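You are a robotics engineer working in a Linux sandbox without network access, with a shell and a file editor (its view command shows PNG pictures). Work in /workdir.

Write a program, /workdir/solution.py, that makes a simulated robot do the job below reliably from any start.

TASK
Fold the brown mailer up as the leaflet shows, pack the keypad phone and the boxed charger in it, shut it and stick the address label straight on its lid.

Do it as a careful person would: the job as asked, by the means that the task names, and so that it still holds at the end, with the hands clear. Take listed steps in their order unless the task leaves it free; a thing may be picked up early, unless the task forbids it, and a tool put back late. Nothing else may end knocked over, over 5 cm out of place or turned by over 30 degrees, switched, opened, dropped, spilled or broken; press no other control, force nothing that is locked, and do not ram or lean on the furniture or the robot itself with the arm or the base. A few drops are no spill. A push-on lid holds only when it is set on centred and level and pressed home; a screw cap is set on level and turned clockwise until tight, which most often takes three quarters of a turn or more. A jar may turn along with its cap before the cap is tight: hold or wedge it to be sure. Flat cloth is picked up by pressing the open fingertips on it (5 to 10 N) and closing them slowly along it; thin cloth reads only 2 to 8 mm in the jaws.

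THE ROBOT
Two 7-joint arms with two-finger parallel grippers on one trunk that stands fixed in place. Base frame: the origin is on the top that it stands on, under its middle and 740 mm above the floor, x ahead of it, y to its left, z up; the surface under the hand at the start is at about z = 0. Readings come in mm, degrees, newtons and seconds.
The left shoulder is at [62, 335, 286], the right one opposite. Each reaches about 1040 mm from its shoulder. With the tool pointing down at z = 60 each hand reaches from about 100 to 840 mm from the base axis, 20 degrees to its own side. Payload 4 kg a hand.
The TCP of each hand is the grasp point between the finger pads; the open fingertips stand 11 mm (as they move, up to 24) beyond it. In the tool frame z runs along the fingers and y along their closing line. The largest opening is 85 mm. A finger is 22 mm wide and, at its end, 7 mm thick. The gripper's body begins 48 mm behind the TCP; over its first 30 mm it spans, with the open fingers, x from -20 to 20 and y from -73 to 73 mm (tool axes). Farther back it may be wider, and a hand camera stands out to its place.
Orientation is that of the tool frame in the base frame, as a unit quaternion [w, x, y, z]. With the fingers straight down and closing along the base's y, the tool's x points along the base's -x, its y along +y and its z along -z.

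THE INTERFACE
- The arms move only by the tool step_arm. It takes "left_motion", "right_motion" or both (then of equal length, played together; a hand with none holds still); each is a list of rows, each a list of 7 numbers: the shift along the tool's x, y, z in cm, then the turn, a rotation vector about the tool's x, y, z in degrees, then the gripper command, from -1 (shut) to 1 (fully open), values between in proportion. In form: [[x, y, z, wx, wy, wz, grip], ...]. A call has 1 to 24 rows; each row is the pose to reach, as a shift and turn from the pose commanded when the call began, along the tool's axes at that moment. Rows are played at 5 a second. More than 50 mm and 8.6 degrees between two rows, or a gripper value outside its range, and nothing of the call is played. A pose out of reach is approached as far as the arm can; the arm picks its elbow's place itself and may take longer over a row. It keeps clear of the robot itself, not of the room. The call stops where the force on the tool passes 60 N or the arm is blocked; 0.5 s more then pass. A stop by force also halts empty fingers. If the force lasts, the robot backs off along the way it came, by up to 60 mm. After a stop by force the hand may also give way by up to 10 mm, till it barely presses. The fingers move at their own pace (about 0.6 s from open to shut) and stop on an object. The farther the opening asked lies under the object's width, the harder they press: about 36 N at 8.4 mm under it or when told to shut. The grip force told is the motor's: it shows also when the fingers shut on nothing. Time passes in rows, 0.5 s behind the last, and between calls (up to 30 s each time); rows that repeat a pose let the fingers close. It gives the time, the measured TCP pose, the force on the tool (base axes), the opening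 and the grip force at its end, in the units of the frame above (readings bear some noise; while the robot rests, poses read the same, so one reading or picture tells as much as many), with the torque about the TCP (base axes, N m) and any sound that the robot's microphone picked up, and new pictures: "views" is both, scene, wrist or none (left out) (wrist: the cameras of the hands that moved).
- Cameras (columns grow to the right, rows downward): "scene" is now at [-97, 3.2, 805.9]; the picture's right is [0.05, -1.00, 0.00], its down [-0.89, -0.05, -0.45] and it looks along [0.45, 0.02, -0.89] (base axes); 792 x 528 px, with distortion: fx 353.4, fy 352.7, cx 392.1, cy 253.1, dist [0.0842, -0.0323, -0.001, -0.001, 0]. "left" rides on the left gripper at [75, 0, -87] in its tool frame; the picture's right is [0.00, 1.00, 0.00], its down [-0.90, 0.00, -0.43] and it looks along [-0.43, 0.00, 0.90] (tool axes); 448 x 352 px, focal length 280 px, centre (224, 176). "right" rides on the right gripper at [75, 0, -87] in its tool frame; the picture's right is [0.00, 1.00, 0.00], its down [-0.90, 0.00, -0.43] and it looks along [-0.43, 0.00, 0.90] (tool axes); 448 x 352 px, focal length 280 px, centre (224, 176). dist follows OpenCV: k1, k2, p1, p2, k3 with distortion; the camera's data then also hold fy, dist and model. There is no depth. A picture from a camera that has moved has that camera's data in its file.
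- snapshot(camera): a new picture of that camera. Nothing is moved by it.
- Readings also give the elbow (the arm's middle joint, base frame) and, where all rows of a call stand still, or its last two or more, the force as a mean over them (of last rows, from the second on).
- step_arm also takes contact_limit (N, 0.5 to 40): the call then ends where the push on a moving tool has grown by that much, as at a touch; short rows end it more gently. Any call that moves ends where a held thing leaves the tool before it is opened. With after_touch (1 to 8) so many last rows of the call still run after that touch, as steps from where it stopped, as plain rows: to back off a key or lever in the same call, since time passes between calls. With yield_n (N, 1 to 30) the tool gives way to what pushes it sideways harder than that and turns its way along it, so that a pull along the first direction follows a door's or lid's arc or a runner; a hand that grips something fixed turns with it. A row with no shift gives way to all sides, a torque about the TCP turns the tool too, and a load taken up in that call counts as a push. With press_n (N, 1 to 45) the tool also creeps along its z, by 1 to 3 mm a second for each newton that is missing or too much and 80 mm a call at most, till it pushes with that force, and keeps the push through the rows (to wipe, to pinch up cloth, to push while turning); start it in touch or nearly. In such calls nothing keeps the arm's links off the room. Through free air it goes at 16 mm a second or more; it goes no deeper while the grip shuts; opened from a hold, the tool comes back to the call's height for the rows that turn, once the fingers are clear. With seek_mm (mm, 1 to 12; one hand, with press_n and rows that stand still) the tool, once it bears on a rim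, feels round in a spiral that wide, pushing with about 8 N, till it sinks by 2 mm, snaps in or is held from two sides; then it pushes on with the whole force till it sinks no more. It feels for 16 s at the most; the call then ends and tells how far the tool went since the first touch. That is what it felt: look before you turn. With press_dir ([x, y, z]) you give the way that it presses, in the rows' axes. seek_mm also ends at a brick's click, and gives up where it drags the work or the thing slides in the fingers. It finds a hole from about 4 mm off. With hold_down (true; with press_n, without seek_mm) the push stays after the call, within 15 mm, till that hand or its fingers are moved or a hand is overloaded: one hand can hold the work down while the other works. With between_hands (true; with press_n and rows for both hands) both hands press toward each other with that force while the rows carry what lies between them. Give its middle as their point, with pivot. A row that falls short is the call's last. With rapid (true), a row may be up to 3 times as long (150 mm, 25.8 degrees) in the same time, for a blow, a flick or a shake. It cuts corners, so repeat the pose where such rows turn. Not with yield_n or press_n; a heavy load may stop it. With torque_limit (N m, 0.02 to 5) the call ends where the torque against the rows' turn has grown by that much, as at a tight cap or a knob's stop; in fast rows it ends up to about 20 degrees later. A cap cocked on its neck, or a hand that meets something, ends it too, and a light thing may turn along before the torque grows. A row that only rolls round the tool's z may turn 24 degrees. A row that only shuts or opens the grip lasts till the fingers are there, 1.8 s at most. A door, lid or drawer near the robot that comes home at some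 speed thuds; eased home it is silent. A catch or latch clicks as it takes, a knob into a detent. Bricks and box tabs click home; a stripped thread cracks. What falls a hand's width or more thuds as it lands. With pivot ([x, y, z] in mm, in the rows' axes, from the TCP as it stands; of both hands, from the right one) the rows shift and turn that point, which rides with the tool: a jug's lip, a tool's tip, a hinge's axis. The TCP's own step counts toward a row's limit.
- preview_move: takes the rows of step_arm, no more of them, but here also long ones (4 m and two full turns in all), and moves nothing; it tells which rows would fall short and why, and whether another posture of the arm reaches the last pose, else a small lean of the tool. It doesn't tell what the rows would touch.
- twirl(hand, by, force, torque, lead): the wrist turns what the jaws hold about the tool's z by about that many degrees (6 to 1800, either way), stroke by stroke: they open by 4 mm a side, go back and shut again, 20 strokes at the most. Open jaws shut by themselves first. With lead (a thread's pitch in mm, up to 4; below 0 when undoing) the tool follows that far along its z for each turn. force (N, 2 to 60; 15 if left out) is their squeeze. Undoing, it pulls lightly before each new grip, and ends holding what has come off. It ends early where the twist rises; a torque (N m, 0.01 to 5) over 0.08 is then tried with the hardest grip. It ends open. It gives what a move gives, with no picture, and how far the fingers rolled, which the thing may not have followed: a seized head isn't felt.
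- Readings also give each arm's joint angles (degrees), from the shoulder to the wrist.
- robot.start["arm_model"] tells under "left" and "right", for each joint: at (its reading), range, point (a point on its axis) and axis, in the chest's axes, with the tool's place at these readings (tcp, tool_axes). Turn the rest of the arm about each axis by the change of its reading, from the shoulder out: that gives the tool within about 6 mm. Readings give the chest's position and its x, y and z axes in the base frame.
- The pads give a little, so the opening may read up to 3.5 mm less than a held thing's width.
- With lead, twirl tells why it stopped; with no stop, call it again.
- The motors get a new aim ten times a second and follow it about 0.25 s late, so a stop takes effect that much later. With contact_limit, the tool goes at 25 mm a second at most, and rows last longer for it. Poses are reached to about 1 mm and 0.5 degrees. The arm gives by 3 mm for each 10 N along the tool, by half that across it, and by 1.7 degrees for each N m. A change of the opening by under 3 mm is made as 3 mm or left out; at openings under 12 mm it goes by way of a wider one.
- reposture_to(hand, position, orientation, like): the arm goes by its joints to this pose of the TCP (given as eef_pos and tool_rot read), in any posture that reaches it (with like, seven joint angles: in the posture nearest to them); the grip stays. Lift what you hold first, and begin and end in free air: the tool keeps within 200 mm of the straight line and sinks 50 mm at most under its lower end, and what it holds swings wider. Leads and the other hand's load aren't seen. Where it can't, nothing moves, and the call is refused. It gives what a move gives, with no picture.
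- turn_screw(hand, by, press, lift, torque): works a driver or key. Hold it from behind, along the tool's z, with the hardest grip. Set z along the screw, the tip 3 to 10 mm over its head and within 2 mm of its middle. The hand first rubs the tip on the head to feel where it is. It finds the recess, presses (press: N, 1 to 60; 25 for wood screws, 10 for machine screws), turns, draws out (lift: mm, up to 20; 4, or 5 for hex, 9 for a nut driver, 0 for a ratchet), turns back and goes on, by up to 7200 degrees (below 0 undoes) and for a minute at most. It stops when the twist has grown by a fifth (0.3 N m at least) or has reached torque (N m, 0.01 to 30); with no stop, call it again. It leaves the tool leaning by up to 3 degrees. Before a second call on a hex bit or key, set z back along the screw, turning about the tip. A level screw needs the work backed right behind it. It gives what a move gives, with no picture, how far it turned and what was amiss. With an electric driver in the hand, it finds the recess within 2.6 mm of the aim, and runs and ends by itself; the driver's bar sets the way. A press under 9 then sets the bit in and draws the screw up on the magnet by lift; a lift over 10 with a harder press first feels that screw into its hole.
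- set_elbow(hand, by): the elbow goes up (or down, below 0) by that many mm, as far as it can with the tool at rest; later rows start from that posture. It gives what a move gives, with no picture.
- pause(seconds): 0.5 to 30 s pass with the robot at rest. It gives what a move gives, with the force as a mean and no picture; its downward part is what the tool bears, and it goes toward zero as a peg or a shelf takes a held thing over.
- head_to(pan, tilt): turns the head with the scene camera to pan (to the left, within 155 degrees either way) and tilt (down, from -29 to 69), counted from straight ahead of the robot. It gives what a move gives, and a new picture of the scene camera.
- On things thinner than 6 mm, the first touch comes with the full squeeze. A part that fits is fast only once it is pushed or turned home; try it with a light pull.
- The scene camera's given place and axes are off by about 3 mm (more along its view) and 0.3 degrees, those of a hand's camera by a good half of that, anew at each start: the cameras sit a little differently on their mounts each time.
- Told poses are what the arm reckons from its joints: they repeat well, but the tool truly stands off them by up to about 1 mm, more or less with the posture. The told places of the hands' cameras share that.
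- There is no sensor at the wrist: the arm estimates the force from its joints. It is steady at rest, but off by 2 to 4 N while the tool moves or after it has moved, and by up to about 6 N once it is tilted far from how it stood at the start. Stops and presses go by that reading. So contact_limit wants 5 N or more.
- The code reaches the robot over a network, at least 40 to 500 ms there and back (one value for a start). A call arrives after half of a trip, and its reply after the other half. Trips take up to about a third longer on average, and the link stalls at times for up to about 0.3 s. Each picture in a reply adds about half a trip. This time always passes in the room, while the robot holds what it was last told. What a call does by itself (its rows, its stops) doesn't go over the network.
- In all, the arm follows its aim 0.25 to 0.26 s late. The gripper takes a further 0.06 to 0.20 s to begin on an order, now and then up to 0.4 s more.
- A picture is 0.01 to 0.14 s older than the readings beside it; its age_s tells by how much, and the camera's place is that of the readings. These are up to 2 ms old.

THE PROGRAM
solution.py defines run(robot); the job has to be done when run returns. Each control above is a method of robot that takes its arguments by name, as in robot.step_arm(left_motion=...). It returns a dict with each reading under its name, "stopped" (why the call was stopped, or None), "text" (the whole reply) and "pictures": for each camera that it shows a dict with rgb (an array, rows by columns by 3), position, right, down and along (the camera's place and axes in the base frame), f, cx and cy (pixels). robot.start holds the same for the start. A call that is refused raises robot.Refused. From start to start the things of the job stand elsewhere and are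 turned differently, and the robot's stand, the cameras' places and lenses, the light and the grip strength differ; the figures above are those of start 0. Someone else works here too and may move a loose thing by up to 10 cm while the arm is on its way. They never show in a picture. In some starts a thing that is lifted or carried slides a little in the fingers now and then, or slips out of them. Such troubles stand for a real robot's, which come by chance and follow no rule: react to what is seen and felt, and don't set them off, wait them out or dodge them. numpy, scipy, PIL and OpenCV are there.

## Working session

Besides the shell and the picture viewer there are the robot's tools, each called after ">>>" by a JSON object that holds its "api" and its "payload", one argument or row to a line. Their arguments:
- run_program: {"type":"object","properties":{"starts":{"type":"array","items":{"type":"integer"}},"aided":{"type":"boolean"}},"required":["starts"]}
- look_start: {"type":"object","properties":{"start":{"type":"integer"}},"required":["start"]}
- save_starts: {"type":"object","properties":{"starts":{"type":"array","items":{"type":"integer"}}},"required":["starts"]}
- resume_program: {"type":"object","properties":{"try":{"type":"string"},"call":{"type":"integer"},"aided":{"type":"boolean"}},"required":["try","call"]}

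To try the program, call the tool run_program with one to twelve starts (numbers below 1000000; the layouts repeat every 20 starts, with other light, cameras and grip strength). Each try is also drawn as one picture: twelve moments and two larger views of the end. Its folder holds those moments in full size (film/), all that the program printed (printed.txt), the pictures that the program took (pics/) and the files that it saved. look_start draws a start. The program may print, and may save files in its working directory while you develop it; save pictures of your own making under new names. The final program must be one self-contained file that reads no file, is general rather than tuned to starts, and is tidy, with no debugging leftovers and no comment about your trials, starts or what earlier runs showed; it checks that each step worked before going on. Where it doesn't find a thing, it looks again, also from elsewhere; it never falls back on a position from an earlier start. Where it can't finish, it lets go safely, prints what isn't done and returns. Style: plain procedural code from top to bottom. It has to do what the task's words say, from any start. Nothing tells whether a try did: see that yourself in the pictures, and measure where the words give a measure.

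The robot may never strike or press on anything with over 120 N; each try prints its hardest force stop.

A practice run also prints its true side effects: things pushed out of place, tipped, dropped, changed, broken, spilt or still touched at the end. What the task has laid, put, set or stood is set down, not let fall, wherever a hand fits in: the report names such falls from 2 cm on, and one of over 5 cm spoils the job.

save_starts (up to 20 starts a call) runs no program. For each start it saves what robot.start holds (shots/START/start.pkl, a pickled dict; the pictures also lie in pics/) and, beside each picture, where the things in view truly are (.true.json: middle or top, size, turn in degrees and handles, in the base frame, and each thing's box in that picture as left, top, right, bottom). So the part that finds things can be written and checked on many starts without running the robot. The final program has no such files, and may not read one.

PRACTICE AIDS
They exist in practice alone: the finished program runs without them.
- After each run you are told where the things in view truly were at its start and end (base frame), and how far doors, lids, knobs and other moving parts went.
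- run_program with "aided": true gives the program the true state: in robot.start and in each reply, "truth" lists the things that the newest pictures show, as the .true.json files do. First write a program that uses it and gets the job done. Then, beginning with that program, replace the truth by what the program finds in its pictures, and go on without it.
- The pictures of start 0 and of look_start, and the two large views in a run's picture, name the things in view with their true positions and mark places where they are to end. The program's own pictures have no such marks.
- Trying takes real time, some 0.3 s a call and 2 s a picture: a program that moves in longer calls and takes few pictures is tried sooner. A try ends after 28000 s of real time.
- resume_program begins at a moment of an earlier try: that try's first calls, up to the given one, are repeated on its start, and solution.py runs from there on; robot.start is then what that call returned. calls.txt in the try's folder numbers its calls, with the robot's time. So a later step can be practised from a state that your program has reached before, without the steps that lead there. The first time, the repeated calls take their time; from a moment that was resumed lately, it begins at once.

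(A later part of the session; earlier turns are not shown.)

```bash
cd /workdir && cat dev/p3_see.py
```

```text
# -------------------------------------------------------------------- seeing

def robot_balls():
    """Balls (x, y, z, radius) that cover the robot as it stands, with its fingers as they are."""
    balls = [(-10, 0, z, 42) for z in range(0, 200, 40)]
    for hand, side in HANDS.items():
        (p, R), half = measured(hand), width(hand) / 2
        fingers = [(0, s * (half + out), reach(2 * half) - back, r) for s in (1, -1)
                   for out, back, r in ((3, 6, 14), (4, 20, 15), (8, 35, 17), (17, 50, 21), (24, 66, 24))]
        balls += [(*(p + R @ ball[:3]), ball[3]) for ball in np.r_[fingers, HAND_BALLS[4:] * [1, 1, 1, 1.15]]]
        joints = [SHOULDER * [1, side, 0], SHOULDER * [1, side, 1], vec(*state["reading"][hand + "_elbow"]), p - R[:, 2] * HAND]
        balls += [(*point, 64) for a, b in zip(joints, joints[1:]) for point in np.linspace(a, b, 9)]
    return np.array(balls)


def white_balance(picture):
    """The colour of grey things in a camera's pictures, as logarithms."""
    colours = np.log(picture["rgb"][picture["rgb"].max(2) > 70] + 4.0)
    colours, grey = colours - colours[:, 1:2], vec(-0.01, 0, -0.1)
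    for _ in range(3):
        grey = np.median(colours[np.linalg.norm(colours - grey, axis=1) < 0.16], axis=0)
    return grey


def view_of(camera, picture, mask_robot=True):
    """A picture without distortion, as maps of tints that are NaN where the robot hides the room."""
    f, centre, rgb = picture["f"], vec(picture["cx"], picture["cy"]) - 0.5, picture["rgb"].astype(np.float32)
    lens = [np.array([[f, 0, centre[0]], [0, fy, centre[1]], [0, 0, 1]]) for fy in (picture.get("fy", f), f)]
    rgb, shown = (cv2.GaussianBlur(cv2.undistort(image, lens[0], vec(*picture.get("dist", [0] * 5)), None, lens[1]), (0, 0), 0.7)
                  for image in (rgb, np.ones(rgb.shape[:2], np.float32)))
    axes = np.array([picture["right"], picture["down"], picture["along"]], float).T
    place = picture["position"] + axes @ state["mount"][camera]
    hidden = shown < 0.9
    if mask_robot:
        rays = np.dstack([*(np.mgrid[:rgb.shape[0], :rgb.shape[1]][::-1, ::2, ::2] - centre[:, None, None]),
                          np.full(hidden[::2, ::2].shape, f)]) @ axes.T
        balls = robot_balls() - [*place, 0]
        tangents = (balls[:, :3] ** 2).sum(1) - balls[:, 3] ** 2
        cones = balls[tangents > 0, :3] / np.sqrt(tangents[tangents > 0, None])
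        hidden |= np.kron((rays @ cones.T).max(2) > np.linalg.norm(rays, axis=2), np.ones((2, 2), bool))
    red, green, blue = np.moveaxis(np.log(rgb + 4) - state["grey"][camera], 2, 0)
    tints = {"brown": np.clip((red - blue - 0.26) / 0.24, -0.75, 0.25), "green": (green - red) / 0.4,
             "mat": np.clip((green - red) / 0.2 - 0.8, -0.4, 1.2) * (red - blue < 0.2), "white": blue / 0.3, "dark": -green / 0.5}
    return {"place": place, "axes": axes, "f": f, "centre": centre, "camera": camera,
            **{name: np.where(hidden, np.nan, tint).astype(np.float32) for name, tint in tints.items()}}


def look(*cameras):
    return [view_of(camera, call("snapshot", camera=camera)["pictures"][camera]) for camera in cameras]


def pixels(view, points):
    local = (points - view["place"]) @ view["axes"]
    return view["centre"] + view["f"] * local[..., :2] / np.where(local[..., 2:] > 15, local[..., 2:], np.nan)


def sample(image, at):
    """An image's values at a table of pixels; NaN outside it."""
    return cv2.remap(image, np.nan_to_num(at, nan=-9).astype(np.float32), None, cv2.INTER_LINEAR, borderValue=np.nan)


def silhouette(view, parts):
    """The mask that convex parts cover in a view, and their outlines as pairs of point numbers."""
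    mask, edges = np.zeros(view["dark"].shape, np.float32), [np.zeros((0, 2), int)]
    for k, part in enumerate(pixels(view, parts).astype(np.float32)):
        ahead = np.flatnonzero(~np.isnan(part[:, 0]))
        if len(ahead) > 2:
            ring = ahead[cv2.convexHull(part[ahead], returnPoints=False)[:, 0]]
            cv2.fillConvexPoly(mask, np.int32(part[ring] * 16), 1, shift=4)
            edges.append(k * len(part) + np.c_[ring, np.roll(ring, -1)])
    return mask, np.concatenate(edges)


def edge_gaps(view, tint, shapes, mm):
    """Along the outline of the first shape: how far out the edge of a tint lies (NaN where there is none within
    mm), and how far out the outline of each other shape lies. Both are in mm at the shape's distance."""
    mask, edges = silhouette(view, shapes[0])
    ends = pixels(view, shapes.reshape(len(shapes), -1, 3))[:, edges]
    along = ends[0, :, 1] - ends[0, :, 0]
    lengths = np.hypot(*along.T)
    stations = np.arange(2.5, lengths.sum(), 5)
    edge = np.searchsorted(lengths.cumsum(), stations)
    share = ((lengths.cumsum()[edge] - stations) / lengths[edge])[:, None]
    points, normals = ends[:, edge, 0] * share + ends[:, edge, 1] * (1 - share), along[edge, ::-1] * [1, -1] / lengths[edge, None]
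    if not len(edge):
        return np.zeros(0), np.zeros((0, len(shapes) - 1))

    def across(image, steps):
        return sample(image, points[0, :, None] + normals[:, None] * np.asarray(steps)[:, None])

    scale = view["f"] / np.linalg.norm(shapes[0][0].mean(0) - view["place"])
    steps = np.arange(-1 - round(max(3, mm * scale)), 2 + round(max(3, mm * scale)))
    drop = across(view[tint], steps - 1.5) - across(view[tint], steps + 1.5)
    shown = (across(mask, [1.8, 4]).sum(1) < 0.5) & ~np.isnan(across(view[tint], [-4, 0, 4]).sum(1))
    peaks = (drop[:, 1:-1] >= drop[:, :-2]) & (drop[:, 1:-1] > drop[:, 2:]) & (drop[:, 1:-1] > 0.3)
    best = np.where(peaks, np.minimum(drop[:, 1:-1], 0.9) * (1 - 0.6 * abs(steps[1:-1]) / steps[-1]), 0).argmax(1)
    a, b, c = (drop[np.arange(len(best)), best + i] for i in range(3))
    gaps = np.where(peaks.any(1), steps[best + 1] + 0.5 * (c - a) / np.maximum(2 * b - a - c, 1e-6), np.nan)
    return gaps[shown] / scale, ((points[1:] - points[0]) * normals).sum(2).T[shown] / scale


def fit(shape, guess, spread, views, tint, ranges=(12, 8, 4, 2.5, 2.5)):
    """Adjust a shape's values till its outline lies on the edges of a tint. Also tells, for each view, at how
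    many points the outline met an edge and at how many it did not."""
    values, prior = vec(*guess), np.diag(vec(*spread) ** -2)
    for mm in ranges:
        shapes = np.array([shape(values + nudge) for nudge in np.eye(len(values) + 1)[:, 1:] / 100])
        normal, pull, matches = prior.copy(), prior @ (guess - values), []
        for view in views:
            gaps, slopes = edge_gaps(view, tint, shapes, mm)
            found = ~np.isnan(gaps + slopes.sum(1))
            weights = (0.01 if view["camera"] == "scene" else 0.1) / (1 + (1.5 * gaps[found] / mm) ** 2) ** 2
            normal += 1e4 * slopes[found].T * weights @ slopes[found]
            pull += 1e2 * slopes[found].T * weights @ gaps[found]
            matches.append((found.sum(), (~found).sum()))
        values += np.linalg.solve(normal, pull)
    return values, np.array(matches)


def prism(corners, low, high):
    """Points round the foot and the top of a convex polygon; as many for every polygon."""
    ring = np.array([*corners, corners[0]], float)
    stations = np.sort(np.r_[:len(corners), np.linspace(0, len(corners), 26 - len(corners))[1:-1]])
    x, y = (np.interp(stations, range(len(ring)), ring[:, i]) for i in (0, 1))
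    return np.concatenate([np.c_[x, y, 0 * x + z] for z in (low, high)])


def oblong(x0, x1, y0, y1):
    return [(x0, y0), (x1, y0), (x1, y1), (x0, y1)]


def aim_camera(hand, picture):
    """Find how a hand's camera sits on its mount, from where it shows the dark faces of the open finger pads."""
    (p, R), half = measured(hand), width(hand) / 2
    face = vec((12.7, -38), (12.7, -4.6), (11.4, -1.8), (8.5, -0.6), (-6.1, -0.6), (-9, -1.8), (-10.3, -4.6), (-10.3, -38))
    pads = p + np.array([prism(face + [0, reach(2 * half)], y, y)[:, [0, 2, 1]] for y in (half, -half)]) @ R.T
    view = view_of(hand, picture, mask_robot=False)
    state["mount"][hand] = fit(lambda off: pads - view["axes"] @ off, (0, 0, 0), (1.5, 1.5, 2), [view], "dark", (5, 5, 3, 2))[0]


def panels():
    """The blank's panels, each with the panel that it hangs on, its crease (point, way out) and its outline."""
    table = {"base": (None, None, None, oblong(-98.2, 98.2, -54, 54)),
             "front wall": ("base", (0, -54), (0, -1), oblong(-94.8, 94.8, -54, -117)),
             "back wall": ("base", (0, 54), (0, 1), oblong(-94.8, 94.8, 54, 117)),
             "lid": ("back wall", (0, 117), (0, 1), oblong(-87.3, 87.3, 117, 221.4)),
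             "flap": ("lid", (0, 221.4), (0, 1), [(82.5, 221.4), (82.5, 262), (77, 273.5), (65, 279),
                                                 (-65, 279), (-77, 273.5), (-82.5, 262), (-82.5, 221.4)])}
    ear = vec((94.8, 57), (144, 57), (144, 98), (120, 113), (94.8, 115))
    wing = vec((87.3, 119), (97, 120), (117, 129), (130, 144), (141, 163), (141, 196), (87.3, 215))
    for side in (1, -1):
        for name, parent, outline in (("front ear", "front wall", ear * [1, -1]), ("back ear", "back wall", ear),
                                      ("wing", "lid", wing), ("outer", "base", oblong(98.2, 161.3, -55.5, 55.5)),
                                      ("top", ("outer", side), oblong(161.3, 168.2, -55.5, 55.5)),
                                      ("inner", ("top", side), oblong(168.2, 228.5, -51, 51))):
            outline = vec(*outline) * [side, 1]
            table[name, side] = (parent, outline[0], (side, 0), outline)
    return {name: (parent, hinge, out, prism(outline, 0, 3)) for name, (parent, hinge, out, outline) in table.items()}


PANELS = panels()


def mailer(spot, folds):
    """The panels' points with the mailer at a spot and its creases folded by these angles."""
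    frames = {"base": (yawed(spot[2]), vec(spot[0], spot[1], 0))}
    for name, (parent, hinge, out, _) in list(PANELS.items())[1:]:
        (R, p), hinge, bend = frames[parent], vec(*hinge, 1.5), turn([out[1], -out[0], 0], folds.get(name, 0))
        frames[name] = R @ bend, p + R @ (hinge - bend @ hinge)
    return np.array([PANELS[name][3] @ R.T + p for name, (R, p) in frames.items()])


def search(marks, views, origins, step, yaws):
    """The best matches for a pattern of marks, each as its score (above 0 where it shows) and its spot.

    A mark is a tint with a row of points that have it and, mostly, a row of neighbours that have it less."""
    def best(origins, yaw):
        score = 0
        for view, (tint, *rows) in product(views, marks):
            values = [sample(view[tint], pixels(view, origins[:, None] + row @ yawed(yaw).T)) for row in rows]
            score += np.nan_to_num(np.clip(values[0] - values[1] - 0.5, -1, 0.5) if rows[1:] else values[0]).mean(1)
        return score.max() / len(marks), (*origins[score.argmax(), :2], yaw)

    leads = sorted(best(origins, yaw) for yaw in yaws)[-10:]
    return sorted((max(best(grid(spot, (step, step), step / 3), spot[2] + yaws.step * share)
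                       for share in (-0.4, -0.2, 0, 0.2, 0.4)) for _, spot in leads), reverse=True)


def rim(tint, x0, x1, y0, y1, z, gap, sides=range(4)):
    """The mark for the sides of an oblong that has a tint."""
    rows = [vec(*oblong(x0 + g, x1 - g, y0 + g, y1 - g)) for g in (gap, -gap)]
    return (tint, *(np.array([(*(row[i] + (row[(i + 1) % 4] - row[i]) * t), z) for i in sides for t in (0.2, 0.4, 0.6, 0.8)])
                    for row in rows))


PHONE = [(56, 16), (49, 23.5), (-49, 23.5), (-56, 16), (-56, -16), (-49, -23.5), (49, -23.5), (56, -16)]
FEEDER_TOP, LID_TOP = 75, 64
LOOKS = {"label": ("white", prism(oblong(-55, 55, -46, 46), FEEDER_TOP, FEEDER_TOP), 6, range(0, 360, 8)),
         "stuck label": ("white", prism(oblong(-55, 55, -46, 46), LID_TOP, LID_TOP), 6, range(0, 180, 6)),
         "phone": ("dark", prism(PHONE, 3, 16), 8, range(0, 180, 10)),
         "charger": ("white", prism(oblong(-37, 37, -22, 10.5), 24, 24), 6, range(0, 360, 10))}
MARKS = {"label": [rim("white", -55, 55, -46, 46, FEEDER_TOP, 5), rim("dark", -60, 60, 46, 96, FEEDER_TOP, 9)],
         "stuck label": [rim("white", -55, 55, -46, 46, LID_TOP, 4)],
         "phone": [rim("dark", -58, 58, -26, 26, 12, 10), rim("dark", -56.5, 56.5, -24, 24, 12, 3.5)],
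         "charger": [rim("white", -37, 37, -22, 10.5, 24, 6), rim("green", -37, 37, 10.5, 22, 24, 5.5, [0])]}


def find_mat(views):
    """The spots that the nearly square mat may have, given that the table faces the robot."""
    marks = [rim("green", -227, 227, -227, 227, 0, 22), ("mat", grid((0, 0), (207, 207), 46))]
    score, spot = search(marks, views, grid((400, 0), (160, 320), 18), 18, range(0, 90, 4))[0]
    check(score > 0.2, "the mat was not found")
    corners = prism(oblong(-220, 220, -234, 234), 0, 0)
    return [tuple(fit(lambda v: placed(v, corners)[None], (*spot[:2], yaw), (20, 20, 20), views, "green", (24, 16, 10, 6, 4))[0])
            for yaw in wrap(spot[2] + 90 * np.arange(4)) if abs(yaw) < 65]


def find(name, views, centre, extent, solids=()):
    """The spot of a thing within an extent round a centre and outside some solids, or None."""
    tint, points, step, yaws = LOOKS[name]
    origins, sightings = grid(centre, extent, step), []
    for score, spot in search(MARKS[name], views, origins[distance(origins, solids) > 0], step, yaws):
        for _ in range(2):
            spot, matches = fit(lambda v: placed(v, points)[None], spot, (20, 20, 20), views, tint, (9, 6, 4, 2.5))
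        found, missed = matches.sum(0)
        sightings.append((convincing(score, found, missed), (found - 3 * missed) * (1 + score), tuple(spot)))
    return max(sightings)[2] if max(sightings)[0] else None


def convincing(score, found, missed):
    return score > 0.1 and found > max(3 * missed, 20, 6 / score)


def seek(name, likely):
    """Look for a thing from where the hands are, then from one place after another, the likeliest first."""
    places = sorted(grid((330, 80), (110, 500), 200)[:, :2], key=lambda place: np.linalg.norm(place - likely[:2]))
    for place in [None] + places[:8]:
        if place is not None:
            hand = "left" if place[1] > 0 else "right"
            make_way(hand, [(vec(*place, 255), tool(0), 0)])
            travel({hand: perch(hand, place)})
        spot = find(name, look(*HANDS, "scene"), (340, 0.6 * likely[1]), (300, 520), furniture(feeder=name != "label"))
        if spot:
            state[name] = spot
            return
    raise Trouble(f"the {name} was not found")


def brown_vote(views, more, less=None):
    """How far, from -1 to 1, the brown in the pictures bears out one shape against another or against none."""
    votes = []
    for view in views:
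        mask = silhouette(view, more)[0]
        weights = 2 * mask - cv2.dilate(mask, np.ones((15, 15))) if less is None else mask - silhouette(view, less)[0]
        votes.append((weights * np.sign(view["brown"] + 0.25))[weights != 0])
    votes = np.concatenate(votes)
    return np.nansum(votes) / max(300, np.count_nonzero(~np.isnan(votes)))


def fit_mailer(views, spread=(5, 5, 2), proof=0.1):
    """Bring the mailer's spot and the angles of its folded creases up to date, with a fold that has just set."""
    folds, hoped = state["folds"], {**state["folds"], **state["pending"]}
    if state["pending"] and brown_vote(views, mailer(state["box"], hoped), mailer(state["box"], folds)) > proof:
        folds, state["folds"], state["pending"] = hoped, hoped, {}
    values, matches = fit(lambda v: mailer(v[:3], dict(zip(folds, v[3:]))), (*state["box"], *folds.values()),
                          (*spread, *[5] * len(folds)), views, "brown")
    spot, folds = tuple(values[:3]), dict(zip(folds, values[3:]))
    check(agrees(views, mailer(spot, folds), matches), "the mailer is not where it was")
    state.update(box=spot, folds=folds)
    parts, scene = mailer(spot, folds), views[-1]
    state["mount"]["scene"] += fit(lambda off: parts - scene["axes"] @ off, (0, 0, 0), (8, 8, 8), [scene], "brown")[0]


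def agrees(views, parts, matches):
    found, missed = matches.sum(0)
    return found > max(30, 1.2 * missed) and brown_vote(views, parts) > 0.5


def locate(*hands):
    fit_mailer(look(*hands, "scene"))


def confirm(*hands):
    """Make sure that the pictures do not speak against the fold just made."""
    fit_mailer(look(*hands, "scene"), proof=-0.1)
    check(not state["pending"], f"the fold did not set: {[*state['pending']]}")


def search_mailer(views):
    parts = [part for name, part in zip(PANELS, mailer((0, 0, 0), state["folds"])) if name[0] != "top"]
    points = np.concatenate([0.35 * part.mean(0) + 0.65 * part[:24:4] for part in parts])
    state["box"] = search([("brown", points)], views, grid((350, 60), (250, 390), 12), 12, range(0, 360, 6))[0][1]
    fit_mailer(views, (20, 20, 10))
```

```bash
cd /workdir && cat dev/p5_pack.py dev/p6_label.py dev/p7_run.py
```

```text
# -------------------------------------------------------------------- packing

SPANS = {"phone": 47, "charger": 74}


def grip_on(name, flip=0, lean=0, opening=0):
    """A grip in a thing's own frame: the phone across its width near one end, the charger across its length."""
    point, R = (vec(-30, 0, 8), tool(0)) if name == "phone" else (vec(0, 0, 10), tool(90))
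    return on((0, 0, flip), tips(point, turn(R[:, 1], lean) @ R, opening or SPANS[name]))


def best_grip(name, hands, leans):
    """The room for the best grip on a loose thing, and its hand, flip and lean."""
    top = mailer((0, 0, 0), state["folds"])[..., 2].max()
    solids = furniture() + loose_solids(but=name)
    solids.append(block((*placed(state["box"], [0, 30, 0])[:2], state["box"][2]), (200, 180, top)))
    options = []
    for hand, flip, lean in product(hands, (0, 180), leans):
        pose = on(state[name], grip_on(name, flip, lean))
        room = clearance({hand: stacked([pose, raised(pose, 100), high(pose)])}, solids).min()
        options.append((min(room, 20) - abs(lean) / 5 - abs(wrap(azimuth(pose) - 45)) / 25 + 4 * HANDS[hand], room, hand, flip, lean))
    return max(options)[1:]


def find_loose(name):
    if name not in state:
        seek(name, placed(state["mat"], [-140, 300, 0]))


def pick(name, hand, flip, lean):
    """Look at a thing from close above, grip it and lift it."""
    wide = grip_on(name, flip, lean, min(85, SPANS[name] + 30))
    make_way(hand, [on(state[name], wide)])
    back = wide[1] @ vec(20 if name == "phone" else 0, 0, -100)
    travel({hand: on(state[name], shifted(wide, back))})
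    before = state.pop(name)
    spot = find(name, look(hand), before, (30, 30))
    check(spot, f"the {name} is not where it was")
    state[name] = spot = (*spot[:2], before[2] + wrap(spot[2] - before[2], 180))
    check(abs(spot[2] - before[2]) < 25, f"the {name} has turned")
    move({hand: [on(spot, shifted(wide, -wide[1][:, 2] * 40))]}, mm=30)
    del state[name]
    move({hand: [on(spot, wide)]}, mm=8, contact_limit=12)
    grip = opened(on(spot, grip_on(name, flip, lean)), SPANS[name] - 7)
    move({hand: [grip]})
    check(abs(width(hand) - SPANS[name]) < 4, f"the fingers did not close on the {name}")
    state.update(load=name, source=(hand, grip))
    move({hand: [shifted(grip, UP * 30)]}, mm=15)


def set_down(hand, pose, opening):
    """Lower what a hand carries till it touches and let go of it. Tells how far above the pose that was."""
    check(width(hand) > SPANS[state["load"]] - 4, f"the {state['load']} slipped")
    move({hand: [opened(shifted(pose, -UP), aim(hand)[2])]}, mm=8, contact_limit=8, may_stop=True)
    check(aim(hand)[0][2] < pose[0][2] + 9, f"the {state['load']} met something on its way down")
    state["load"] = None
    move({hand: [opened(aim(hand), opening)]})


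def put(name, hand, grip):
    """Stand what a hand carries on the table."""
    travel({hand: opened(shifted(grip, UP * 25), aim(hand)[2])})
    set_down(hand, grip, min(85, SPANS[name] + 20))
    move({hand: [raised(aim(hand), 100)]}, mm=25)


def park(name, keep_clear):
    """Move a loose thing to where it is clear of some points and the left hand can take it from above."""
    _, hand, flip, lean = best_grip(name, HANDS, (0, -20, 20, -35, 35))
    grip, origins, options = grip_on(name, flip, lean), grid((370, 200), (220, 440), 20), []
    solids = furniture() + loose_solids(but=name)
    keep_clear = np.r_[keep_clear[::3], placed((410, 45, 90), outline({}))] * [1, 1, 0]
    free = np.linalg.norm(origins[:, None] - keep_clear, axis=2).min(1)
    free = np.minimum(free, within(state["mat"], origins)[:, 0] + 470)
    points = prism(oblong(-SIZES[name][0] / 2, SIZES[name][0] / 2, -45, 45), 0, 0)[:24:2]
    for yaw in range(0, 360, 30):
        room = room_at(origins, yaw, points, [{hand: grip}, {hand: high(grip)}, {"left": grip_on(name, flip)}], solids)
        score = 2 * np.minimum(room, 25) + np.minimum(free - 80, 30) + np.minimum(origins[:, 1], 500) / 20
        score -= np.linalg.norm(origins[:, :2] - state[name][:2], axis=1) / 60 + abs(wrap(yaw - state[name][2])) / 40
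        options.append((score.max(), (*origins[score.argmax(), :2], yaw)))
    spot = max(options)[1]
    pick(name, hand, flip, lean)
    make_way(hand, [on(spot, grip)])
    put(name, hand, on(spot, grip))
    state[name] = spot


def make_room(points):
    """Put the phone and the charger aside where they lie near any of these points."""
    for name in SIZES:
        if name not in state["packed"]:
            find_loose(name)
            if distance(points * [1, 1, 0], [block(state[name], SIZES[name])]).min() < 15:
                park(name, points)


def lies_inside(name):
    """Whether a thing was last seen flat within the mailer's walls."""
    a, b = SIZES[name][0] / 2, SIZES[name][1] / 2
    corners = within(state["box"], placed(state[name], [(*corner, 0) for corner in oblong(-a, a, -b, b)]))
    return (abs(corners[:, :2]) < (95, 58)).all()


def fetch(name):
    """Take a thing in the left hand, from above."""
    if best_grip(name, ["left"], [0])[0] < 3:
        park(name, placed(state["box"], grid((0, 30), (150, 150), 30)))
    make_way("left", [box(grip_on("phone")), box(grip_on("charger", 180))])
    pick(name, *best_grip(name, ["left"], [0])[1:])


def look_inside(name):
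    spot = find(name, look("left"), state["box"], (48, 48))
    check(spot, f"the {name} does not show in the mailer")
    state[name] = spot
    check(lies_inside(name), f"the {name} is not inside the mailer")


def pack_phone():
    """Lay the phone in the mailer and push it against the back wall."""
    find_loose("phone")
    if not lies_inside("phone"):
        fetch("phone")
        down = opened(swung(shifted(grip_on("phone"), vec(0, 1, 3.5)), vec(56, 0, 3), [0, 1, 0], 8), aim("left")[2])
        funnel = [shifted(raised(down, 130), vec(0, v, z)) for v, z in ((-38, -10), (-22, -32), (0, -48))]
        approach({"left": shifted(funnel[0], vec(150, 0, 10))})
        move({"left": [box(pose) for pose in funnel]})
        set_down("left", box(down), 52)
        move({"left": [box(opened(pose, 52)) for pose in funnel[::-1]]}, mm=20)
    state.pop("phone", None)
    travel({"left": box(tips([0, -37, 110], tool(FRONT)))})
    look_inside("phone")
    u, v, _ = within(state["box"], [*state["phone"][:2], 0])
    if v < 24:
        move({"left": [box(tips([u, -37, z], tool(FRONT, 0, 11))) for z in (75, 9)]}, mm=15)
        move({"left": [box(tips([u, -3.5, 9], tool(FRONT)))]}, mm=6)
        move({"left": [box(tips([u, v, z], tool(FRONT))) for v, z in ((-15, 12), (-15, 80), (-37, 110))]}, mm=25)
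        look_inside("phone")
    check(within(state["box"], [*state["phone"][:2], 0])[1] > 21, "the phone leaves no room for the charger")
    state["packed"].append("phone")


def pack_charger():
    """Lay the charger in the mailer, in front of the phone."""
    find_loose("charger")
    if not lies_inside("charger"):
        fetch("charger")
        down = opened(shifted(grip_on("charger", 180), vec(0, -20.5, 3.5)), aim("left")[2])
        approach({"left": shifted(raised(down, 130), vec(150, -15, 0))})
        move({"left": [box(raised(down, z)) for z in (130, 100)]})
        set_down("left", box(down), 82)
        move({"left": [raised(aim("left"), 130)]}, mm=20)
        look_inside("charger")
    state["packed"].append("charger")


# ------------------------------------------------------------------- shutting

def closer(lid, flap, lean, behind=35, opening=None):
    """The pose with one fingertip on the lid, so far behind its front edge, and the other on the tuck flap.

    lid is the lid's angle from upright and flap the tuck flap's angle against it."""
    (c, s), (cf, sf), R = cos_sin(lid), cos_sin(lid + flap), tool(0, 0, -lean)
    corner = vec(-25, 54, 64.6) + vec(0, -s, c) * 104.4
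    on_lid = corner - vec(0, -s, c) * behind + vec(0, c, s) * 1.5
    forward = R[:, 1] * -np.sign(R[1, 1])
    if opening is None:
        opening = ((corner - on_lid) @ vec(0, cf, sf) + 1.5) / (forward @ vec(0, cf, sf))
    return tips(on_lid + forward * opening / 2, R, opening)


RIM_HOLD = tips([99.7, -5, 66], tool(FRONT, 35))
BEHIND_LID = shifted(closer(-28, 82, -22, 22, 85), vec(0, 12, 0))


def arrange_for_packing():
    """Bring the mailer to where it can be packed, shut and labelled."""
    def label_room(origins, yaw):
        return np.max([lay[0] for lay in label_lays(origins, yaw, picks)], axis=0) + max(0, 30 - picks[0][0])

    picks = label_picks()
    stances = [{"left": pose} for pose in (grip_on("phone"), high(grip_on("phone")), tips([150, -37, 110], tool(FRONT)))]
    stances += [{"left": RIM_HOLD, "right": pose}
                for pose in (BEHIND_LID, high(BEHIND_LID), closer(43, 82, -32, 50), closer(77, 117, 24, 50))]
    arrange(90, stances, label_room)


def tuck_lid():
    """Bring the lid down with one finger, while the other bends the tuck flap in behind the front wall."""
    way = [closer(lid, 82, lean, behind, 85) for lid, lean, behind in
           ((-15, -22, 25), (0, -22, 30), (15, -24, 37), (30, -27, 44), (43, -32, 50))]
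    move({"right": [box(pose) for pose in [BEHIND_LID, *way, closer(43, 82, -32, 50, 65)]]}, mm=15)
    for flap, lean in ((82, -17), (100, -12), (117, -8)):
        move({"right": [box(closer(43, flap, lean, 50))]}, mm=10, degrees=4)
    for lid, lean in ((56, 5), (68, 16), (77, 24)):
        move({"right": [box(closer(lid, 117, lean, 50))]}, mm=5)
    for lid, lean, behind, opening in ((79, 12, 50, 60), (81, 0, 48, 64), (86, -10, 40, 55), (92, -10, 25, 40)):
        move({"right": [box(closer(lid, 90, lean, behind, opening))]}, mm=6)
    move({"right": [shifted(aim("right"), -UP * 8)]}, mm=3)
    move({"right": [box(tips([-25, -42, 125], tool(0)))]}, mm=20)


def shut():
    """Tuck the lid in and press it home till it stays."""
    approach({"left": shifted(RIM_HOLD, vec(12, 0, 20)), "right": shifted(BEHIND_LID, vec(0, 20, 70))})
    move({"left": [box(RIM_HOLD), box(shifted(RIM_HOLD, vec(-3, 0, -12)))]}, mm=6)
    if angle("lid") < 70:
        tuck_lid()
    state["pending"] = {"lid": 90, "flap": 89}
    move({"right": [box(tips([-25, -42, z], tool(0))) for z in (125, 100)]})
    move({"right": [box(tips([-25, -42, z], tool(0))) for z in (62, 50)]}, mm=4)
    pause(10)
    move({"right": [box(tips([-25, -42, 130], tool(0)))]}, mm=15)
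    move({"left": [box(shifted(RIM_HOLD, vec(50, 0, 40)))]}, mm=20)
    confirm(*HANDS)
    check(angle("lid") > 86, "the lid stands ajar")


# ------------------------------------------------------------------ the label

LABEL_PLACE = 8


def corner_grip(style, lean, height, rise=0, back=0, deeper=0, opening=0):
    """A pose, in the label's frame, for the pinch on a corner of its free edge.

    The corner is bent up so that the hand leans by lean; the rest of the label rises by rise from its far edge.
    The under finger stands back from the corner by back, and deeper along it."""
    corner, camera, skew = style
    R = turn([1, 0, 0], lean) @ turn([0, 1, 0], skew * corner) @ tool(camera)
    (c, s), (cr, sr), slant = cos_sin(lean), cos_sin(rise), cos_sin(skew)[1]
    bend = vec(corner * (40 - 10 * slant), 46 - 61.3 * cr, height + 61.3 * sr)
    return tips(bend + vec(0, -s, c) * (8 + 11 * slant - deeper) + vec(0, c, s) * (opening / 2 - back), R, opening)


def scoop_corner(style, lean):
    """The way down in front of the label's free edge and up under its corner."""
    deeper = max(0, 20 - 30.7 * cos_sin(lean)[1])
    steps = (40, -35, 56), (40, deeper, 56), (26, deeper, 44), (16, deeper / 4, 28), (6, 0, 13), (0, 0, 0)
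    return [on(state["label"], corner_grip(style, lean, FEEDER_TOP, 0, *step)) for step in steps]


def label_picks():
    """The hands, styles and leans in which the label is best taken from its feeder, each with its score."""
    def score(lean):
        way = scoop_corner(style, lean)
        room = clearance({hand: stacked(way + [raised(way[0], 200)])}, furniture(feeder=False)).min()
        return min(room, 40) - abs(lean - 35) / 5

    picks = []
    for hand, *style in product(HANDS, (-1, 1), (0, 180), (0, 15, 30, 45, 60)):
        lean = max((25, 35, 45, 55), key=score)
        picks.append((score(lean) - style[2] / 10, hand, style, lean))
    return sorted(picks, reverse=True)[:8]


def label_lays(origins, yaw, picks):
    """Every way of taking and laying the label, with its score for a mailer at each of many origins."""
    lays = []
    for (score, hand, style, lean), flip, laying in product(picks, (0, 180), (20, 30)):
        laid, hanging = corner_grip(style, laying, LID_TOP), corner_grip(style, laying, LID_TOP + 45, 90 - laying)
        poses = [on((LABEL_PLACE, 0, flip), pose) for pose in (laid, hanging, shifted(laid, vec(0, -40, 50)))]
        room = room_at(origins, yaw, vec([0, 0, 0]), [{hand: pose} for pose in poses], furniture())
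        lays.append((np.minimum(score, room) + (score + np.minimum(room, 40) + laying / 2 - 60) / 10, hand, style, lean, flip, laying))
    return lays


def look_at_label(views):
    spot = find("label", views, state["label"], (30, 30))
    if spot is None or abs(wrap(spot[2] - state["label"][2])) > 20:
        seek("label", state["label"])
        raise Trouble("the label was not where it had been")
    state["label"] = spot


def peel_label(hand, style, lean):
    """Pinch a corner of the label and roll it about its far side till the feeder lets go of it."""
    above = perch(hand, state["label"][:2])
    make_way(hand, [above, *scoop_corner(style, lean)])
    travel({hand: above})
    look_at_label(look(hand))
    way = scoop_corner(style, lean)
    travel({hand: way[0]})
    move({hand: way[1:-1]}, mm=6)
    move({hand: way[-1:]})
    check(width(hand) > 0.1, "the fingers did not close on the label")
    slack, far_edge = force(hand), placed(state["label"], [-55 * style[0], 0, FEEDER_TOP])
    axis = yawed(state["label"][2]) @ vec(0, -style[0], 0)
    for degrees in (1.5, 3, 4.5, 6, 9):
        move({hand: [swung(way[-1], far_edge, axis, degrees)]}, mm=3)
    check(np.linalg.norm(force(hand) - slack) < 9, "the feeder did not let go of the label")
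    state["load"] = "label"
    move({hand: [shifted(way[-1], UP * 45), raised(way[-1], 200)]}, mm=25)


def lay_label():
    """Take the label from its feeder and let it down on the lid, from its far edge to the pinched corner."""
    def lowered(rise, sink=0):
        return on((LABEL_PLACE, 0, flip), corner_grip(style, laying, LID_TOP - sink, rise))

    if state["load"] != "label":
        lays = label_lays(vec([*state["box"][:2], 0]), state["box"][2], label_picks())
        state["lay"] = max(lays, key=lambda lay: lay[0])[1:]
        peel_label(*state["lay"][:3])
    hand, style, _, flip, laying = state["lay"]
    make_way(hand, [box(lowered(0))])
    travel({hand: box(shifted(lowered(90 - laying), UP * 30))})
    locate(*HANDS)
    check(width(hand) > 0.1, "the label slipped")
    state["load"] = None
    move({hand: [box(shifted(lowered(90 - laying), UP * 10))]})
    move({hand: [box(lowered(rise)) for rise in np.linspace(90 - laying, 0, 8)] + [box(lowered(0, 2.5))]}, mm=6)
    move({hand: [opened(aim(hand), 14)]})
    move({hand: [shifted(aim(hand), yawed(state["box"][2] + flip) @ vec(0, -40, 20))]}, mm=5)


def press_label():
    """Press the label down at nine points, and see that it lies straight and wholly on the lid."""
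    def seen():
        travel({hand: box(tips([LABEL_PLACE, 0, 150], R))})
        spot = find("stuck label", look(hand), state["box"], (40, 40))
        check(spot, "the label does not show on the lid")
        return (*within(state["box"], [*spot[:2], 0])[:2], wrap(spot[2] - state["box"][2], 180))

    hand, R = max(product(HANDS, map(tool, (FRONT, 0, 180))), key=lambda option: min(
        30, clearance({option[0]: stacked([box(tips([u, v, 70], option[1])) for u in (-40, 50) for v in (-35, 35)])},
                      furniture()).min()) + 5 * (option[0] == state["lay"][0]) + 5 * box(tips(UP, option[1]))[1][0, 0])
    make_way(hand, [box(tips([LABEL_PLACE, 0, 70], R))])
    spot = seen()
    for point in placed(spot, grid((0, 0), (37, 37), 37) * [1, 0.83, 0]):
        heights = 100, LID_TOP + 6, LID_TOP + point[1] / 24 - 6, LID_TOP + point[1] / 24 - 6, 100
        move({hand: [box(tips(point + UP * z, R)) for z in heights]}, mm=15)
    u, v, yaw = seen()
    state["labelled"] = abs(yaw) < 5 and abs(u) < 30 and abs(v) < 8


# -------------------------------------------------------------------- the job

def wake(robot):
    state.clear()
    state.update(robot=robot, reading=robot.start, folds={}, pending={}, packed=[], load=None, clicks=0, labelled=False)
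    state["aim"] = {hand: (*measured(hand), min(85, width(hand))) for hand in HANDS}
    state["grey"] = {camera: white_balance(picture) for camera, picture in robot.start["pictures"].items()}
    state["mount"] = {camera: np.zeros(3) for camera in state["grey"]}
    for hand in HANDS:
        aim_camera(hand, robot.start["pictures"][hand])


def survey():
    """Find the walls from the mat, then the blank, the label, the phone and the charger."""
    if "walls" not in state:
        rooms = {mat: clearance(state["aim"], walls(mat), joints=False) for mat in find_mat(look(*HANDS, "scene"))}
        state["walls"] = [wall for mat, room in rooms.items() if room >= min(-20, max(rooms.values())) for wall in walls(mat)]
    rest()
    views = look(*HANDS, "scene")
    search_mailer(views)
    mats = find_mat(views)
    seek("label", vec(*mats[0]) + [-130, -300, 0])
    state["mat"] = min(mats, key=lambda mat: within(mat, [*state["label"][:2], 0])[1])
    state["walls"] = walls(state["mat"])
    for name in SIZES:
        find_loose(name)


def withdraw():
    """Put back what is carried, open the fingers and draw them back. Only the label is kept in the hand."""
    if state["load"] in SIZES and width(state["source"][0]) > SPANS[state["load"]] - 4:
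        put(state["load"], *state["source"])
    keeper = state["lay"][0] if state["load"] == "label" else None
    if keeper is None or width(keeper) < 0.1:
        keeper = state["load"] = None
    for hand in sorted(HANDS, key=lambda hand: np.linalg.norm(force(hand))):
        if hand != keeper and high(aim(hand))[0][2] > aim(hand)[0][2] + 1:
            move({hand: [opened(aim(hand), min(85, width(hand) + 14) if width(hand) > 0.1 else 0)]}, may_stop=True)
            move({hand: [shifted(aim(hand), -aim(hand)[1][:, 2] * 75)]}, mm=20, may_stop=True)


def recover():
    """After a trouble: let go, and find the mailer afresh from above."""
    withdraw()
    if "mat" in state:
        if not state["load"]:
            rest()
        views = look(*HANDS, "scene")
        try:
            fit_mailer(views)
        except Trouble:
            search_mailer(views)


def attempt(step):
    for tried in range(TRIES):
        try:
            if tried:
                recover()
            return step()
        except Trouble as trouble:
            if tried == TRIES - 1:
                raise
            print(f"Trying again: {trouble}")


TRIES = 5
STEPS = [("finding the things", survey), ("raising one end", raise_first_end), ("raising the other end", raise_second_end),
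         ("raising the lid", raise_lid), ("folding the back wall", fold_back_wall),
         ("folding one side", lambda: fold_side(-1)), ("folding the other side", lambda: fold_side(1)),
         ("placing the mailer", arrange_for_packing), ("packing the phone", pack_phone),
         ("packing the charger", pack_charger), ("shutting the lid", shut),
         ("laying the label", lay_label), ("pressing the label", press_label), ("clearing the hands", rest)]


def run(robot):
    wake(robot)
    for number, (_, step) in enumerate(STEPS):
        try:
            attempt(step)
        except Trouble as trouble:
            print(f"Stopped: {trouble}. Not done: {', '.join(name for name, _ in STEPS[number:])}.")
            try:
                withdraw()
            except Trouble as trouble:
                print(f"The hands could not be cleared: {trouble}.")
            return
    print("Done." if state["labelled"] else "Not done: the label is on the lid, but not straight within its edges.")
```

```bash
cd /workdir && cat dev/dbg.py dev/res.py dev/res2.py dev/x1.py dev/upto.sh dev/lg.sh tmp/off.py tmp/mm.py; ls runs | tail -30
```

```text
import sys,time,pickle,gzip,base64,builtins
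np.set_printoptions(precision=1,suppress=True,linewidth=250)
LOG=open('log.txt','w'); TR={}; D={'n':0}
def log(*a):
    LOG.write(' '.join(' '.join(str(x) for x in a).split())+'\n'); LOG.flush()
def print(*a): log('!!',*a); builtins.print(*a)
LOW={'call','move','fly','swing','cross','fly_if_apart','travel','pause','<lambda>','<genexpr>','who','approach','make_way','look','locate','confirm','fit_mailer','agrees','convincing','find','look_at_side','safe_rows'}
def who():
    f=sys._getframe(); tr=''
    while f.f_code.co_name in LOW:
        if f.f_code.co_name=='travel': tr='>'
        f=f.f_back
    return tr+f.f_code.co_name
def frozen(): return {k:({a:b for a,b in v.items() if a not in('pictures','text','truth')} if k=='reading' else v) for k,v in state.items() if k!='robot'}
_call=call
def call(control,**k):
    D['n']+=1; n=D['n']
    r=_call(control,**k)
    for e in r.get('truth') or []: TR[e['name'].replace('brown mailer ','')]=e; D.setdefault('fresh',set()).add(e['name'].replace('brown mailer ',''))
    if control=='snapshot':
        pickle.dump({**{k:v for k,v in r.items() if k!='text'},**frozen(),'who':who()},gzip.open(f"look{n:03d}.pkl",'wb',1)); return r
    extra=[l[:150] for l in r.get('text','').split('\n') if l and not l.startswith(('time','left_','right_','chest','head','left joints','right joints','stops so far','hardest'))]
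    s=f"m{n} {who()} t{r['time']:.0f}"
    for h in HANDS:
        if h+'_motion' in k or k.get('hand')==h:
            p,R=measured(h); b=state.get('box',(0,0,0)); s+=f" {h[0].upper()}{'^' if 'by' in k else '~' if 'hand' in k else ''}{within(b,p+R[:,2]*reach(width(h))).round()} F{(force(h)@yawed(b[2])).round()} w{width(h)} e{elbow_drift(h):.0f}"
    log(s.replace('. ',' ').replace('.]',']'))
    if extra: log(f'!! m{n}',who(),extra)
    return r
TN={'flap':'tuck flap','wing':'lid wing','outer':'outer wall','top':'wall top','inner':'inner wall'}
def tname(k): return TN.get(k,k) if isinstance(k,str) else ('right ' if k[1]>0 else 'left ')+TN.get(k[0],k[0])
def short(k): return ''.join(w[0] for w in tname(k).split()).upper()
def terr(spot,n,period=360):
    e=TR.get(n)
    return '' if not e else 'err'+str(vec(spot[0]-e['centre'][0],spot[1]-e['centre'][1],wrap(spot[2]-e['yaw'],period)))
_vote=brown_vote
def brown_vote(views,more,less=None):
    v=_vote(views,more,less); D['v']=D.get('v','')+f" {'A' if less is None else 'V'}{v:.2f}"; return v
_agrees=agrees
def agrees(views,parts,matches):
    D['v']=D.get('v','')+' '+'/'.join(f'{a}:{b}' for a,b in matches); return _agrees(views,parts,matches)
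_fm=fit_mailer
def fit_mailer(views,*a,**k):
    D['v']=''
    try: _fm(views,*a,**k)
    finally:
        fr=D.get('fresh',())
        log(f"L{D['n']}",who(),vec(*state['box']).round(),terr(state['box'],'brown mailer') if 'brown mailer' in fr else '',D['v'],' '.join(f"{short(k)}{v:.0f}"+(f"/{TR[tname(k)]['now']:.0f}" if tname(k) in fr and abs(TR[tname(k)]['now']-v)>3 else '') for k,v in state['folds'].items()),
          ' '.join(f"?{short(k)}={TR[tname(k)]['now']:.0f}" for k in PANELS if k not in state['folds'] and tname(k) in fr and abs(TR[tname(k)].get('now',0))>4)); D['fresh']=set()
_conv=convincing
def convincing(score,a,b):
    D['c'].append((_conv(score,a,b),(a-3*b)*(1+score),f"{score:.2f} {a}:{b}")); return D['c'][-1][0]
_find=find
def find(name,*a):
    D['c']=[]; r=_find(name,*a); log(f"F{D['n']}",who(),name,r and vec(*r).round(),max(D['c'])[2],r and terr(r,{'phone':'keypad phone','charger':'boxed charger','label':'address label','stuck label':'address label'}.get(name),180)); return r
_slide=slide
def slide(goal,*a): log('== slide',vec(*goal)); _slide(goal,*a)
_attempt=attempt
def attempt(step):
    i=[s for _,s in ALL].index(step); log(f"== STEP {i} {ALL[i][0]} after call {D['n']}"); pickle.dump((D['n'],frozen()),open(f'state{i}.pkl','wb')); _attempt(step)
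ALL=list(STEPS)
TRIES=3
def T(tag,cam='scene',*names):
    D['fresh']=set(); call('snapshot',camera=cam); e=TR.get('brown mailer')
    log(f"T{D['n']}",tag,' '.join(f"{short(k)}{TR[tname(k)]['now']:.0f}" for k in PANELS if tname(k) in D['fresh'] and abs(TR[tname(k)].get('now',0))>4),terr(state['box'],'brown mailer'))
# res.py RUN FIRST [LAST] : build solution.py to resume a run at a step
import sys,pickle,base64,subprocess,glob
d=sorted(glob.glob(f'/workdir/runs/{sys.argv[1]}'))[-1]; i=int(sys.argv[2]); j=int(sys.argv[3]) if len(sys.argv)>3 else 99
raw=open(f'{d}/state{i}.pkl','rb').read(); n=pickle.loads(raw)[0]
open('/workdir/dev/drv.py','w').write(f'''
STEPS=ALL[{i}:{j+1}]
def wake(robot):
    D['n'],s=pickle.loads(base64.b64decode({base64.b64encode(raw)!r})); state.update(s,robot=robot)
''')
subprocess.run(['/workdir/dev/mk.sh','dev/drv.py',*sys.argv[4:]]); print('resume',d.split('/')[-1],'call',n)
# res2.py CODEFILE RUN:N ... : build a solution that resumes at snapshot N (or step sN) of any of these runs, then runs CODEFILE's drive()
import sys,pickle,base64,subprocess,glob,gzip
S={}
for a in sys.argv[2:]:
    g,n=a.split(':'); d=sorted(glob.glob(f'/workdir/runs/{g}'))[-1]
    if n[0]=='s': i=int(n[1:]); n,s=pickle.load(open(f'{d}/state{i}.pkl','rb'))
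    else:
        i=None; n=int(n); r=pickle.load(gzip.open(f'{d}/look{n:03d}.pkl')); s={k:r[k] for k in r if k in ('reading','folds','pending','packed','load','clicks','labelled','aim','grey','mount','walls','box','mat','label','phone','charger','source','lay','lost')}
    S[tuple(s['reading']['left_eef_pos'])+tuple(s['reading']['right_eef_pos'])]=(n,i,s); print('resume',d.split('/')[-1],'call',n)
open('/workdir/dev/drv.py','w').write(f'''
def wake(robot):
    S=pickle.loads(base64.b64decode({base64.b64encode(pickle.dumps(S))!r}))
    D['n'],D['i'],s=S[min(S,key=lambda k:np.linalg.norm(vec(*k)-[*robot.start['left_eef_pos'],*robot.start['right_eef_pos']])) if len(S)>1 else [*S][0]]; state.update(s,robot=robot)
def run(robot,_run=run):
    wake(robot)
    try: drive()
    except Trouble as t: print('TROUBLE',t)
def steps(a,b=13):
    for _,s in ALL[a:b+1]: attempt(s)
''')
subprocess.run(['/workdir/dev/mk.sh','dev/drv.py',sys.argv[1]])
def drive():
    side=-1; hand='right'
    locate(*HANDS); raise_side(side); nudge_back_wall(side); T('nudged',hand)
    fly({hand: [box(tips([250 * side, 0, z], tool(FRONT, 25 * side))) for z in (110, 35)]})
    steps = (20, 15, 25), (32, 25, 25), (46, 35, 25), (60, 40, 20), (72, 42, 14, 20), (84, 44, 7, 40), (93, 48, 0, 62)
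    move({hand: [box(roller(side, *step)) for step in steps]}, mm=25)
    move({hand: [box(roller(side, 93, bend, 0, 62)) for bend in (66, 82)]}, mm=10)
    inward = (53, 113, 59), (54, 104, 49), (60, 102, 38), (69, 101, 29), (77, 100, 24)
    for steps in (inward, [(82, 101, 28)] * 2, [(92.2, 97.2, 31)]):
        move({hand: [box(astride(side, *step)) for step in steps]}, mm=6, may_stop=True)
    T('pinched',hand); log('grip',state['reading'][hand+'_gripper_force'])
    for z in (25,19,13):
        move({hand: [box(astride(side, 92.2, 97.2, z))]}, mm=3, may_stop=True); T(f'drag{z}',hand)
    move({hand: [box(astride(side, 82, 108, 24))]}); T('opened',hand)
    move({hand: [box(astride(side, 82, 108, 78)), box(astride(side, 95, 95, 78))]}); T('up',hand)
    for z in (70,52):
        move({hand: [box(astride(side, 95, 95, z))]},mm=5); T(f'z{z}',hand)
    move({hand: [box(astride(side, 95, 95, 85))]}, mm=16); T('end',hand)
#!/bin/bash
cd /workdir; echo "STEPS=ALL[:$1+1]" > dev/drv.py; dev/mk.sh dev/drv.py; python -c "import ast;ast.parse(open('solution.py').read())"
#!/bin/bash
# lg.sh RUNGLOB [pattern]
for d in /workdir/runs/$1; do echo "#### $(basename $d)"; grep -E "${2:-^(!!|==|L|F)}" $d/log.txt | sed -E 's/\[ +/[/g; s/\.( |\])/\1/g; s/  +/ /g' | cut -c1-${3:-210}; done; date
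import json,glob,pickle,re,time
exec(''.join(open(f).read() for f in sorted(glob.glob('/workdir/dev/p[0-8]_*.py'))))
np.set_printoptions(precision=1,suppress=True,linewidth=200)
STARTS=list(range(20))+[21,41,61,81,101]
def truth(s):
    return {e['name']:e for f in glob.glob(f'/workdir/shots/{s}/pics/*.true.json') for e in json.load(open(f))['things']}
def tsp(T,n): return (*T[n]['centre'][:2],T[n]['yaw'])
def start(s,cal=True):
    st=pickle.load(open(f'/workdir/shots/{s}/start.pkl','rb')); P=st['pictures']
    state.clear(); state.update(reading=st,grey={c:white_balance(p) for c,p in P.items()},mount={c:np.zeros(3) for c in P})
    if cal:
        for h in HANDS: aim_camera(h,P[h])
    return P
def overlay(pic,view,parts,k=2,tint='brown'):
    im=np.ascontiguousarray(pic['rgb'][...,::-1]).copy()
    if 'dist' in pic:
        f=pic['f']; K=lambda fy:np.array([[f,0,pic['cx']-.5],[0,fy,pic['cy']-.5],[0,0,1]]); im=cv2.undistort(im,K(pic['fy']),np.array(pic['dist'],float),None,K(f))
    im=cv2.convertScaleAbs(im,alpha=min(2.2,220/np.percentile(im,97))); hid=np.isnan(view[tint]); im[hid]=im[hid]*.6+[70,0,0]
    im=cv2.resize(im,None,fx=k,fy=k,interpolation=cv2.INTER_CUBIC)
    m,e=silhouette(view,parts); px=pixels(view,parts.reshape(-1,3))
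    for a,b in e: cv2.line(im,tuple(np.int32(((px[a]+.5)*k-.5)*16).tolist()),tuple(np.int32(((px[b]+.5)*k-.5)*16).tolist()),(0,0,255),1,cv2.LINE_AA,4)
    return im
def sheet(ims,cols):
    ims=[cv2.resize(i,ims[0].shape[1::-1]) for i in ims]
    while len(ims)%cols: ims.append(ims[0]*0)
    cv2.imwrite('/workdir/tmp/a.png',np.vstack([np.hstack(ims[i:i+cols]) for i in range(0,len(ims),cols)]))
import gzip
MATS=[(324,0,-45),(436,84,0),(420,36,0),(384,-28,0),(428,28,0),(428,224,0),(432,-168,0),(400,68,-45),(440,24,0),(432,-68,0),(432,24,0),(432,-68,0),(440,-76,0),(428,-72,0),(428,-76,0),(440,24,0),(436,24,0),(432,-172,0),(428,-76,0),(440,124,0)]
def saved(f):
    r=pickle.load(gzip.open(f)); rd=r.get('reading') or {k:v for h in HANDS for k,v in ((h+'_tool_rot',[0,1,0,0]),(h+'_eef_pos',rest_pose(h)[0]),(h+'_width',0),(h+'_elbow',posture(h,*rest_pose(h)[:2])[1]))}; state.update(reading=rd,mount=r['mount'],grey=r['grey']); (c,p),=r['pictures'].items()
    return r,p,view_of(c,p)
import cv2,numpy as np,glob,sys
# mm.py cols scale crop run:cam:idx,idx ...
cols,sc=int(sys.argv[1]),float(sys.argv[2]); crop=None if sys.argv[3]=='-' else [int(x) for x in sys.argv[3].split(',')]
ims=[]
for a in sys.argv[4:]:
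    run,cam,idx=a.split(':',2); d=sorted(glob.glob(f'/workdir/runs/{run}'))[-1]
    f=sorted(glob.glob(f'{d}/pics/*_{cam}.png'))
    f=[f[int(i)] for i in idx.split(',')] if ':' not in idx else f[slice(*[int(x) if x else None for x in idx.split(':')])]
    for x in f:
        im=cv2.imread(x)
        if crop: im=im[crop[1]:crop[3],crop[0]:crop[2]]
        im=cv2.convertScaleAbs(im,alpha=min(2.2,200/max(1,np.percentile(im,95))))
        im=cv2.resize(im,None,fx=sc,fy=sc,interpolation=cv2.INTER_CUBIC if sc>1 else cv2.INTER_AREA)
        if ims and im.shape!=ims[0].shape: im=cv2.resize(im,ims[0].shape[1::-1])
        cv2.putText(im,x.split('/')[-3][-7:]+' '+x.split('/')[-1][:-4],(4,14),0,0.45,(0,255,255),1); ims.append(im)
while len(ims)%cols: ims.append(ims[0]*0)
cv2.imwrite('/workdir/tmp/a.png',np.vstack([np.hstack(ims[i:i+cols]) for i in range(0,len(ims),cols)]))
048_start6
048_start7
049_start120
049_start121
049_start122
049_start123
049_start125
049_start126
049_start127
049_start130
050_start140
050_start141
050_start142
050_start143
050_start144
050_start145
050_start146
050_start147
050_start148
050_start149
051_start145
052_start145
053_start150
053_start152
053_start155
053_start157
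053_start158
053_start159
053_start165
053_start167
```

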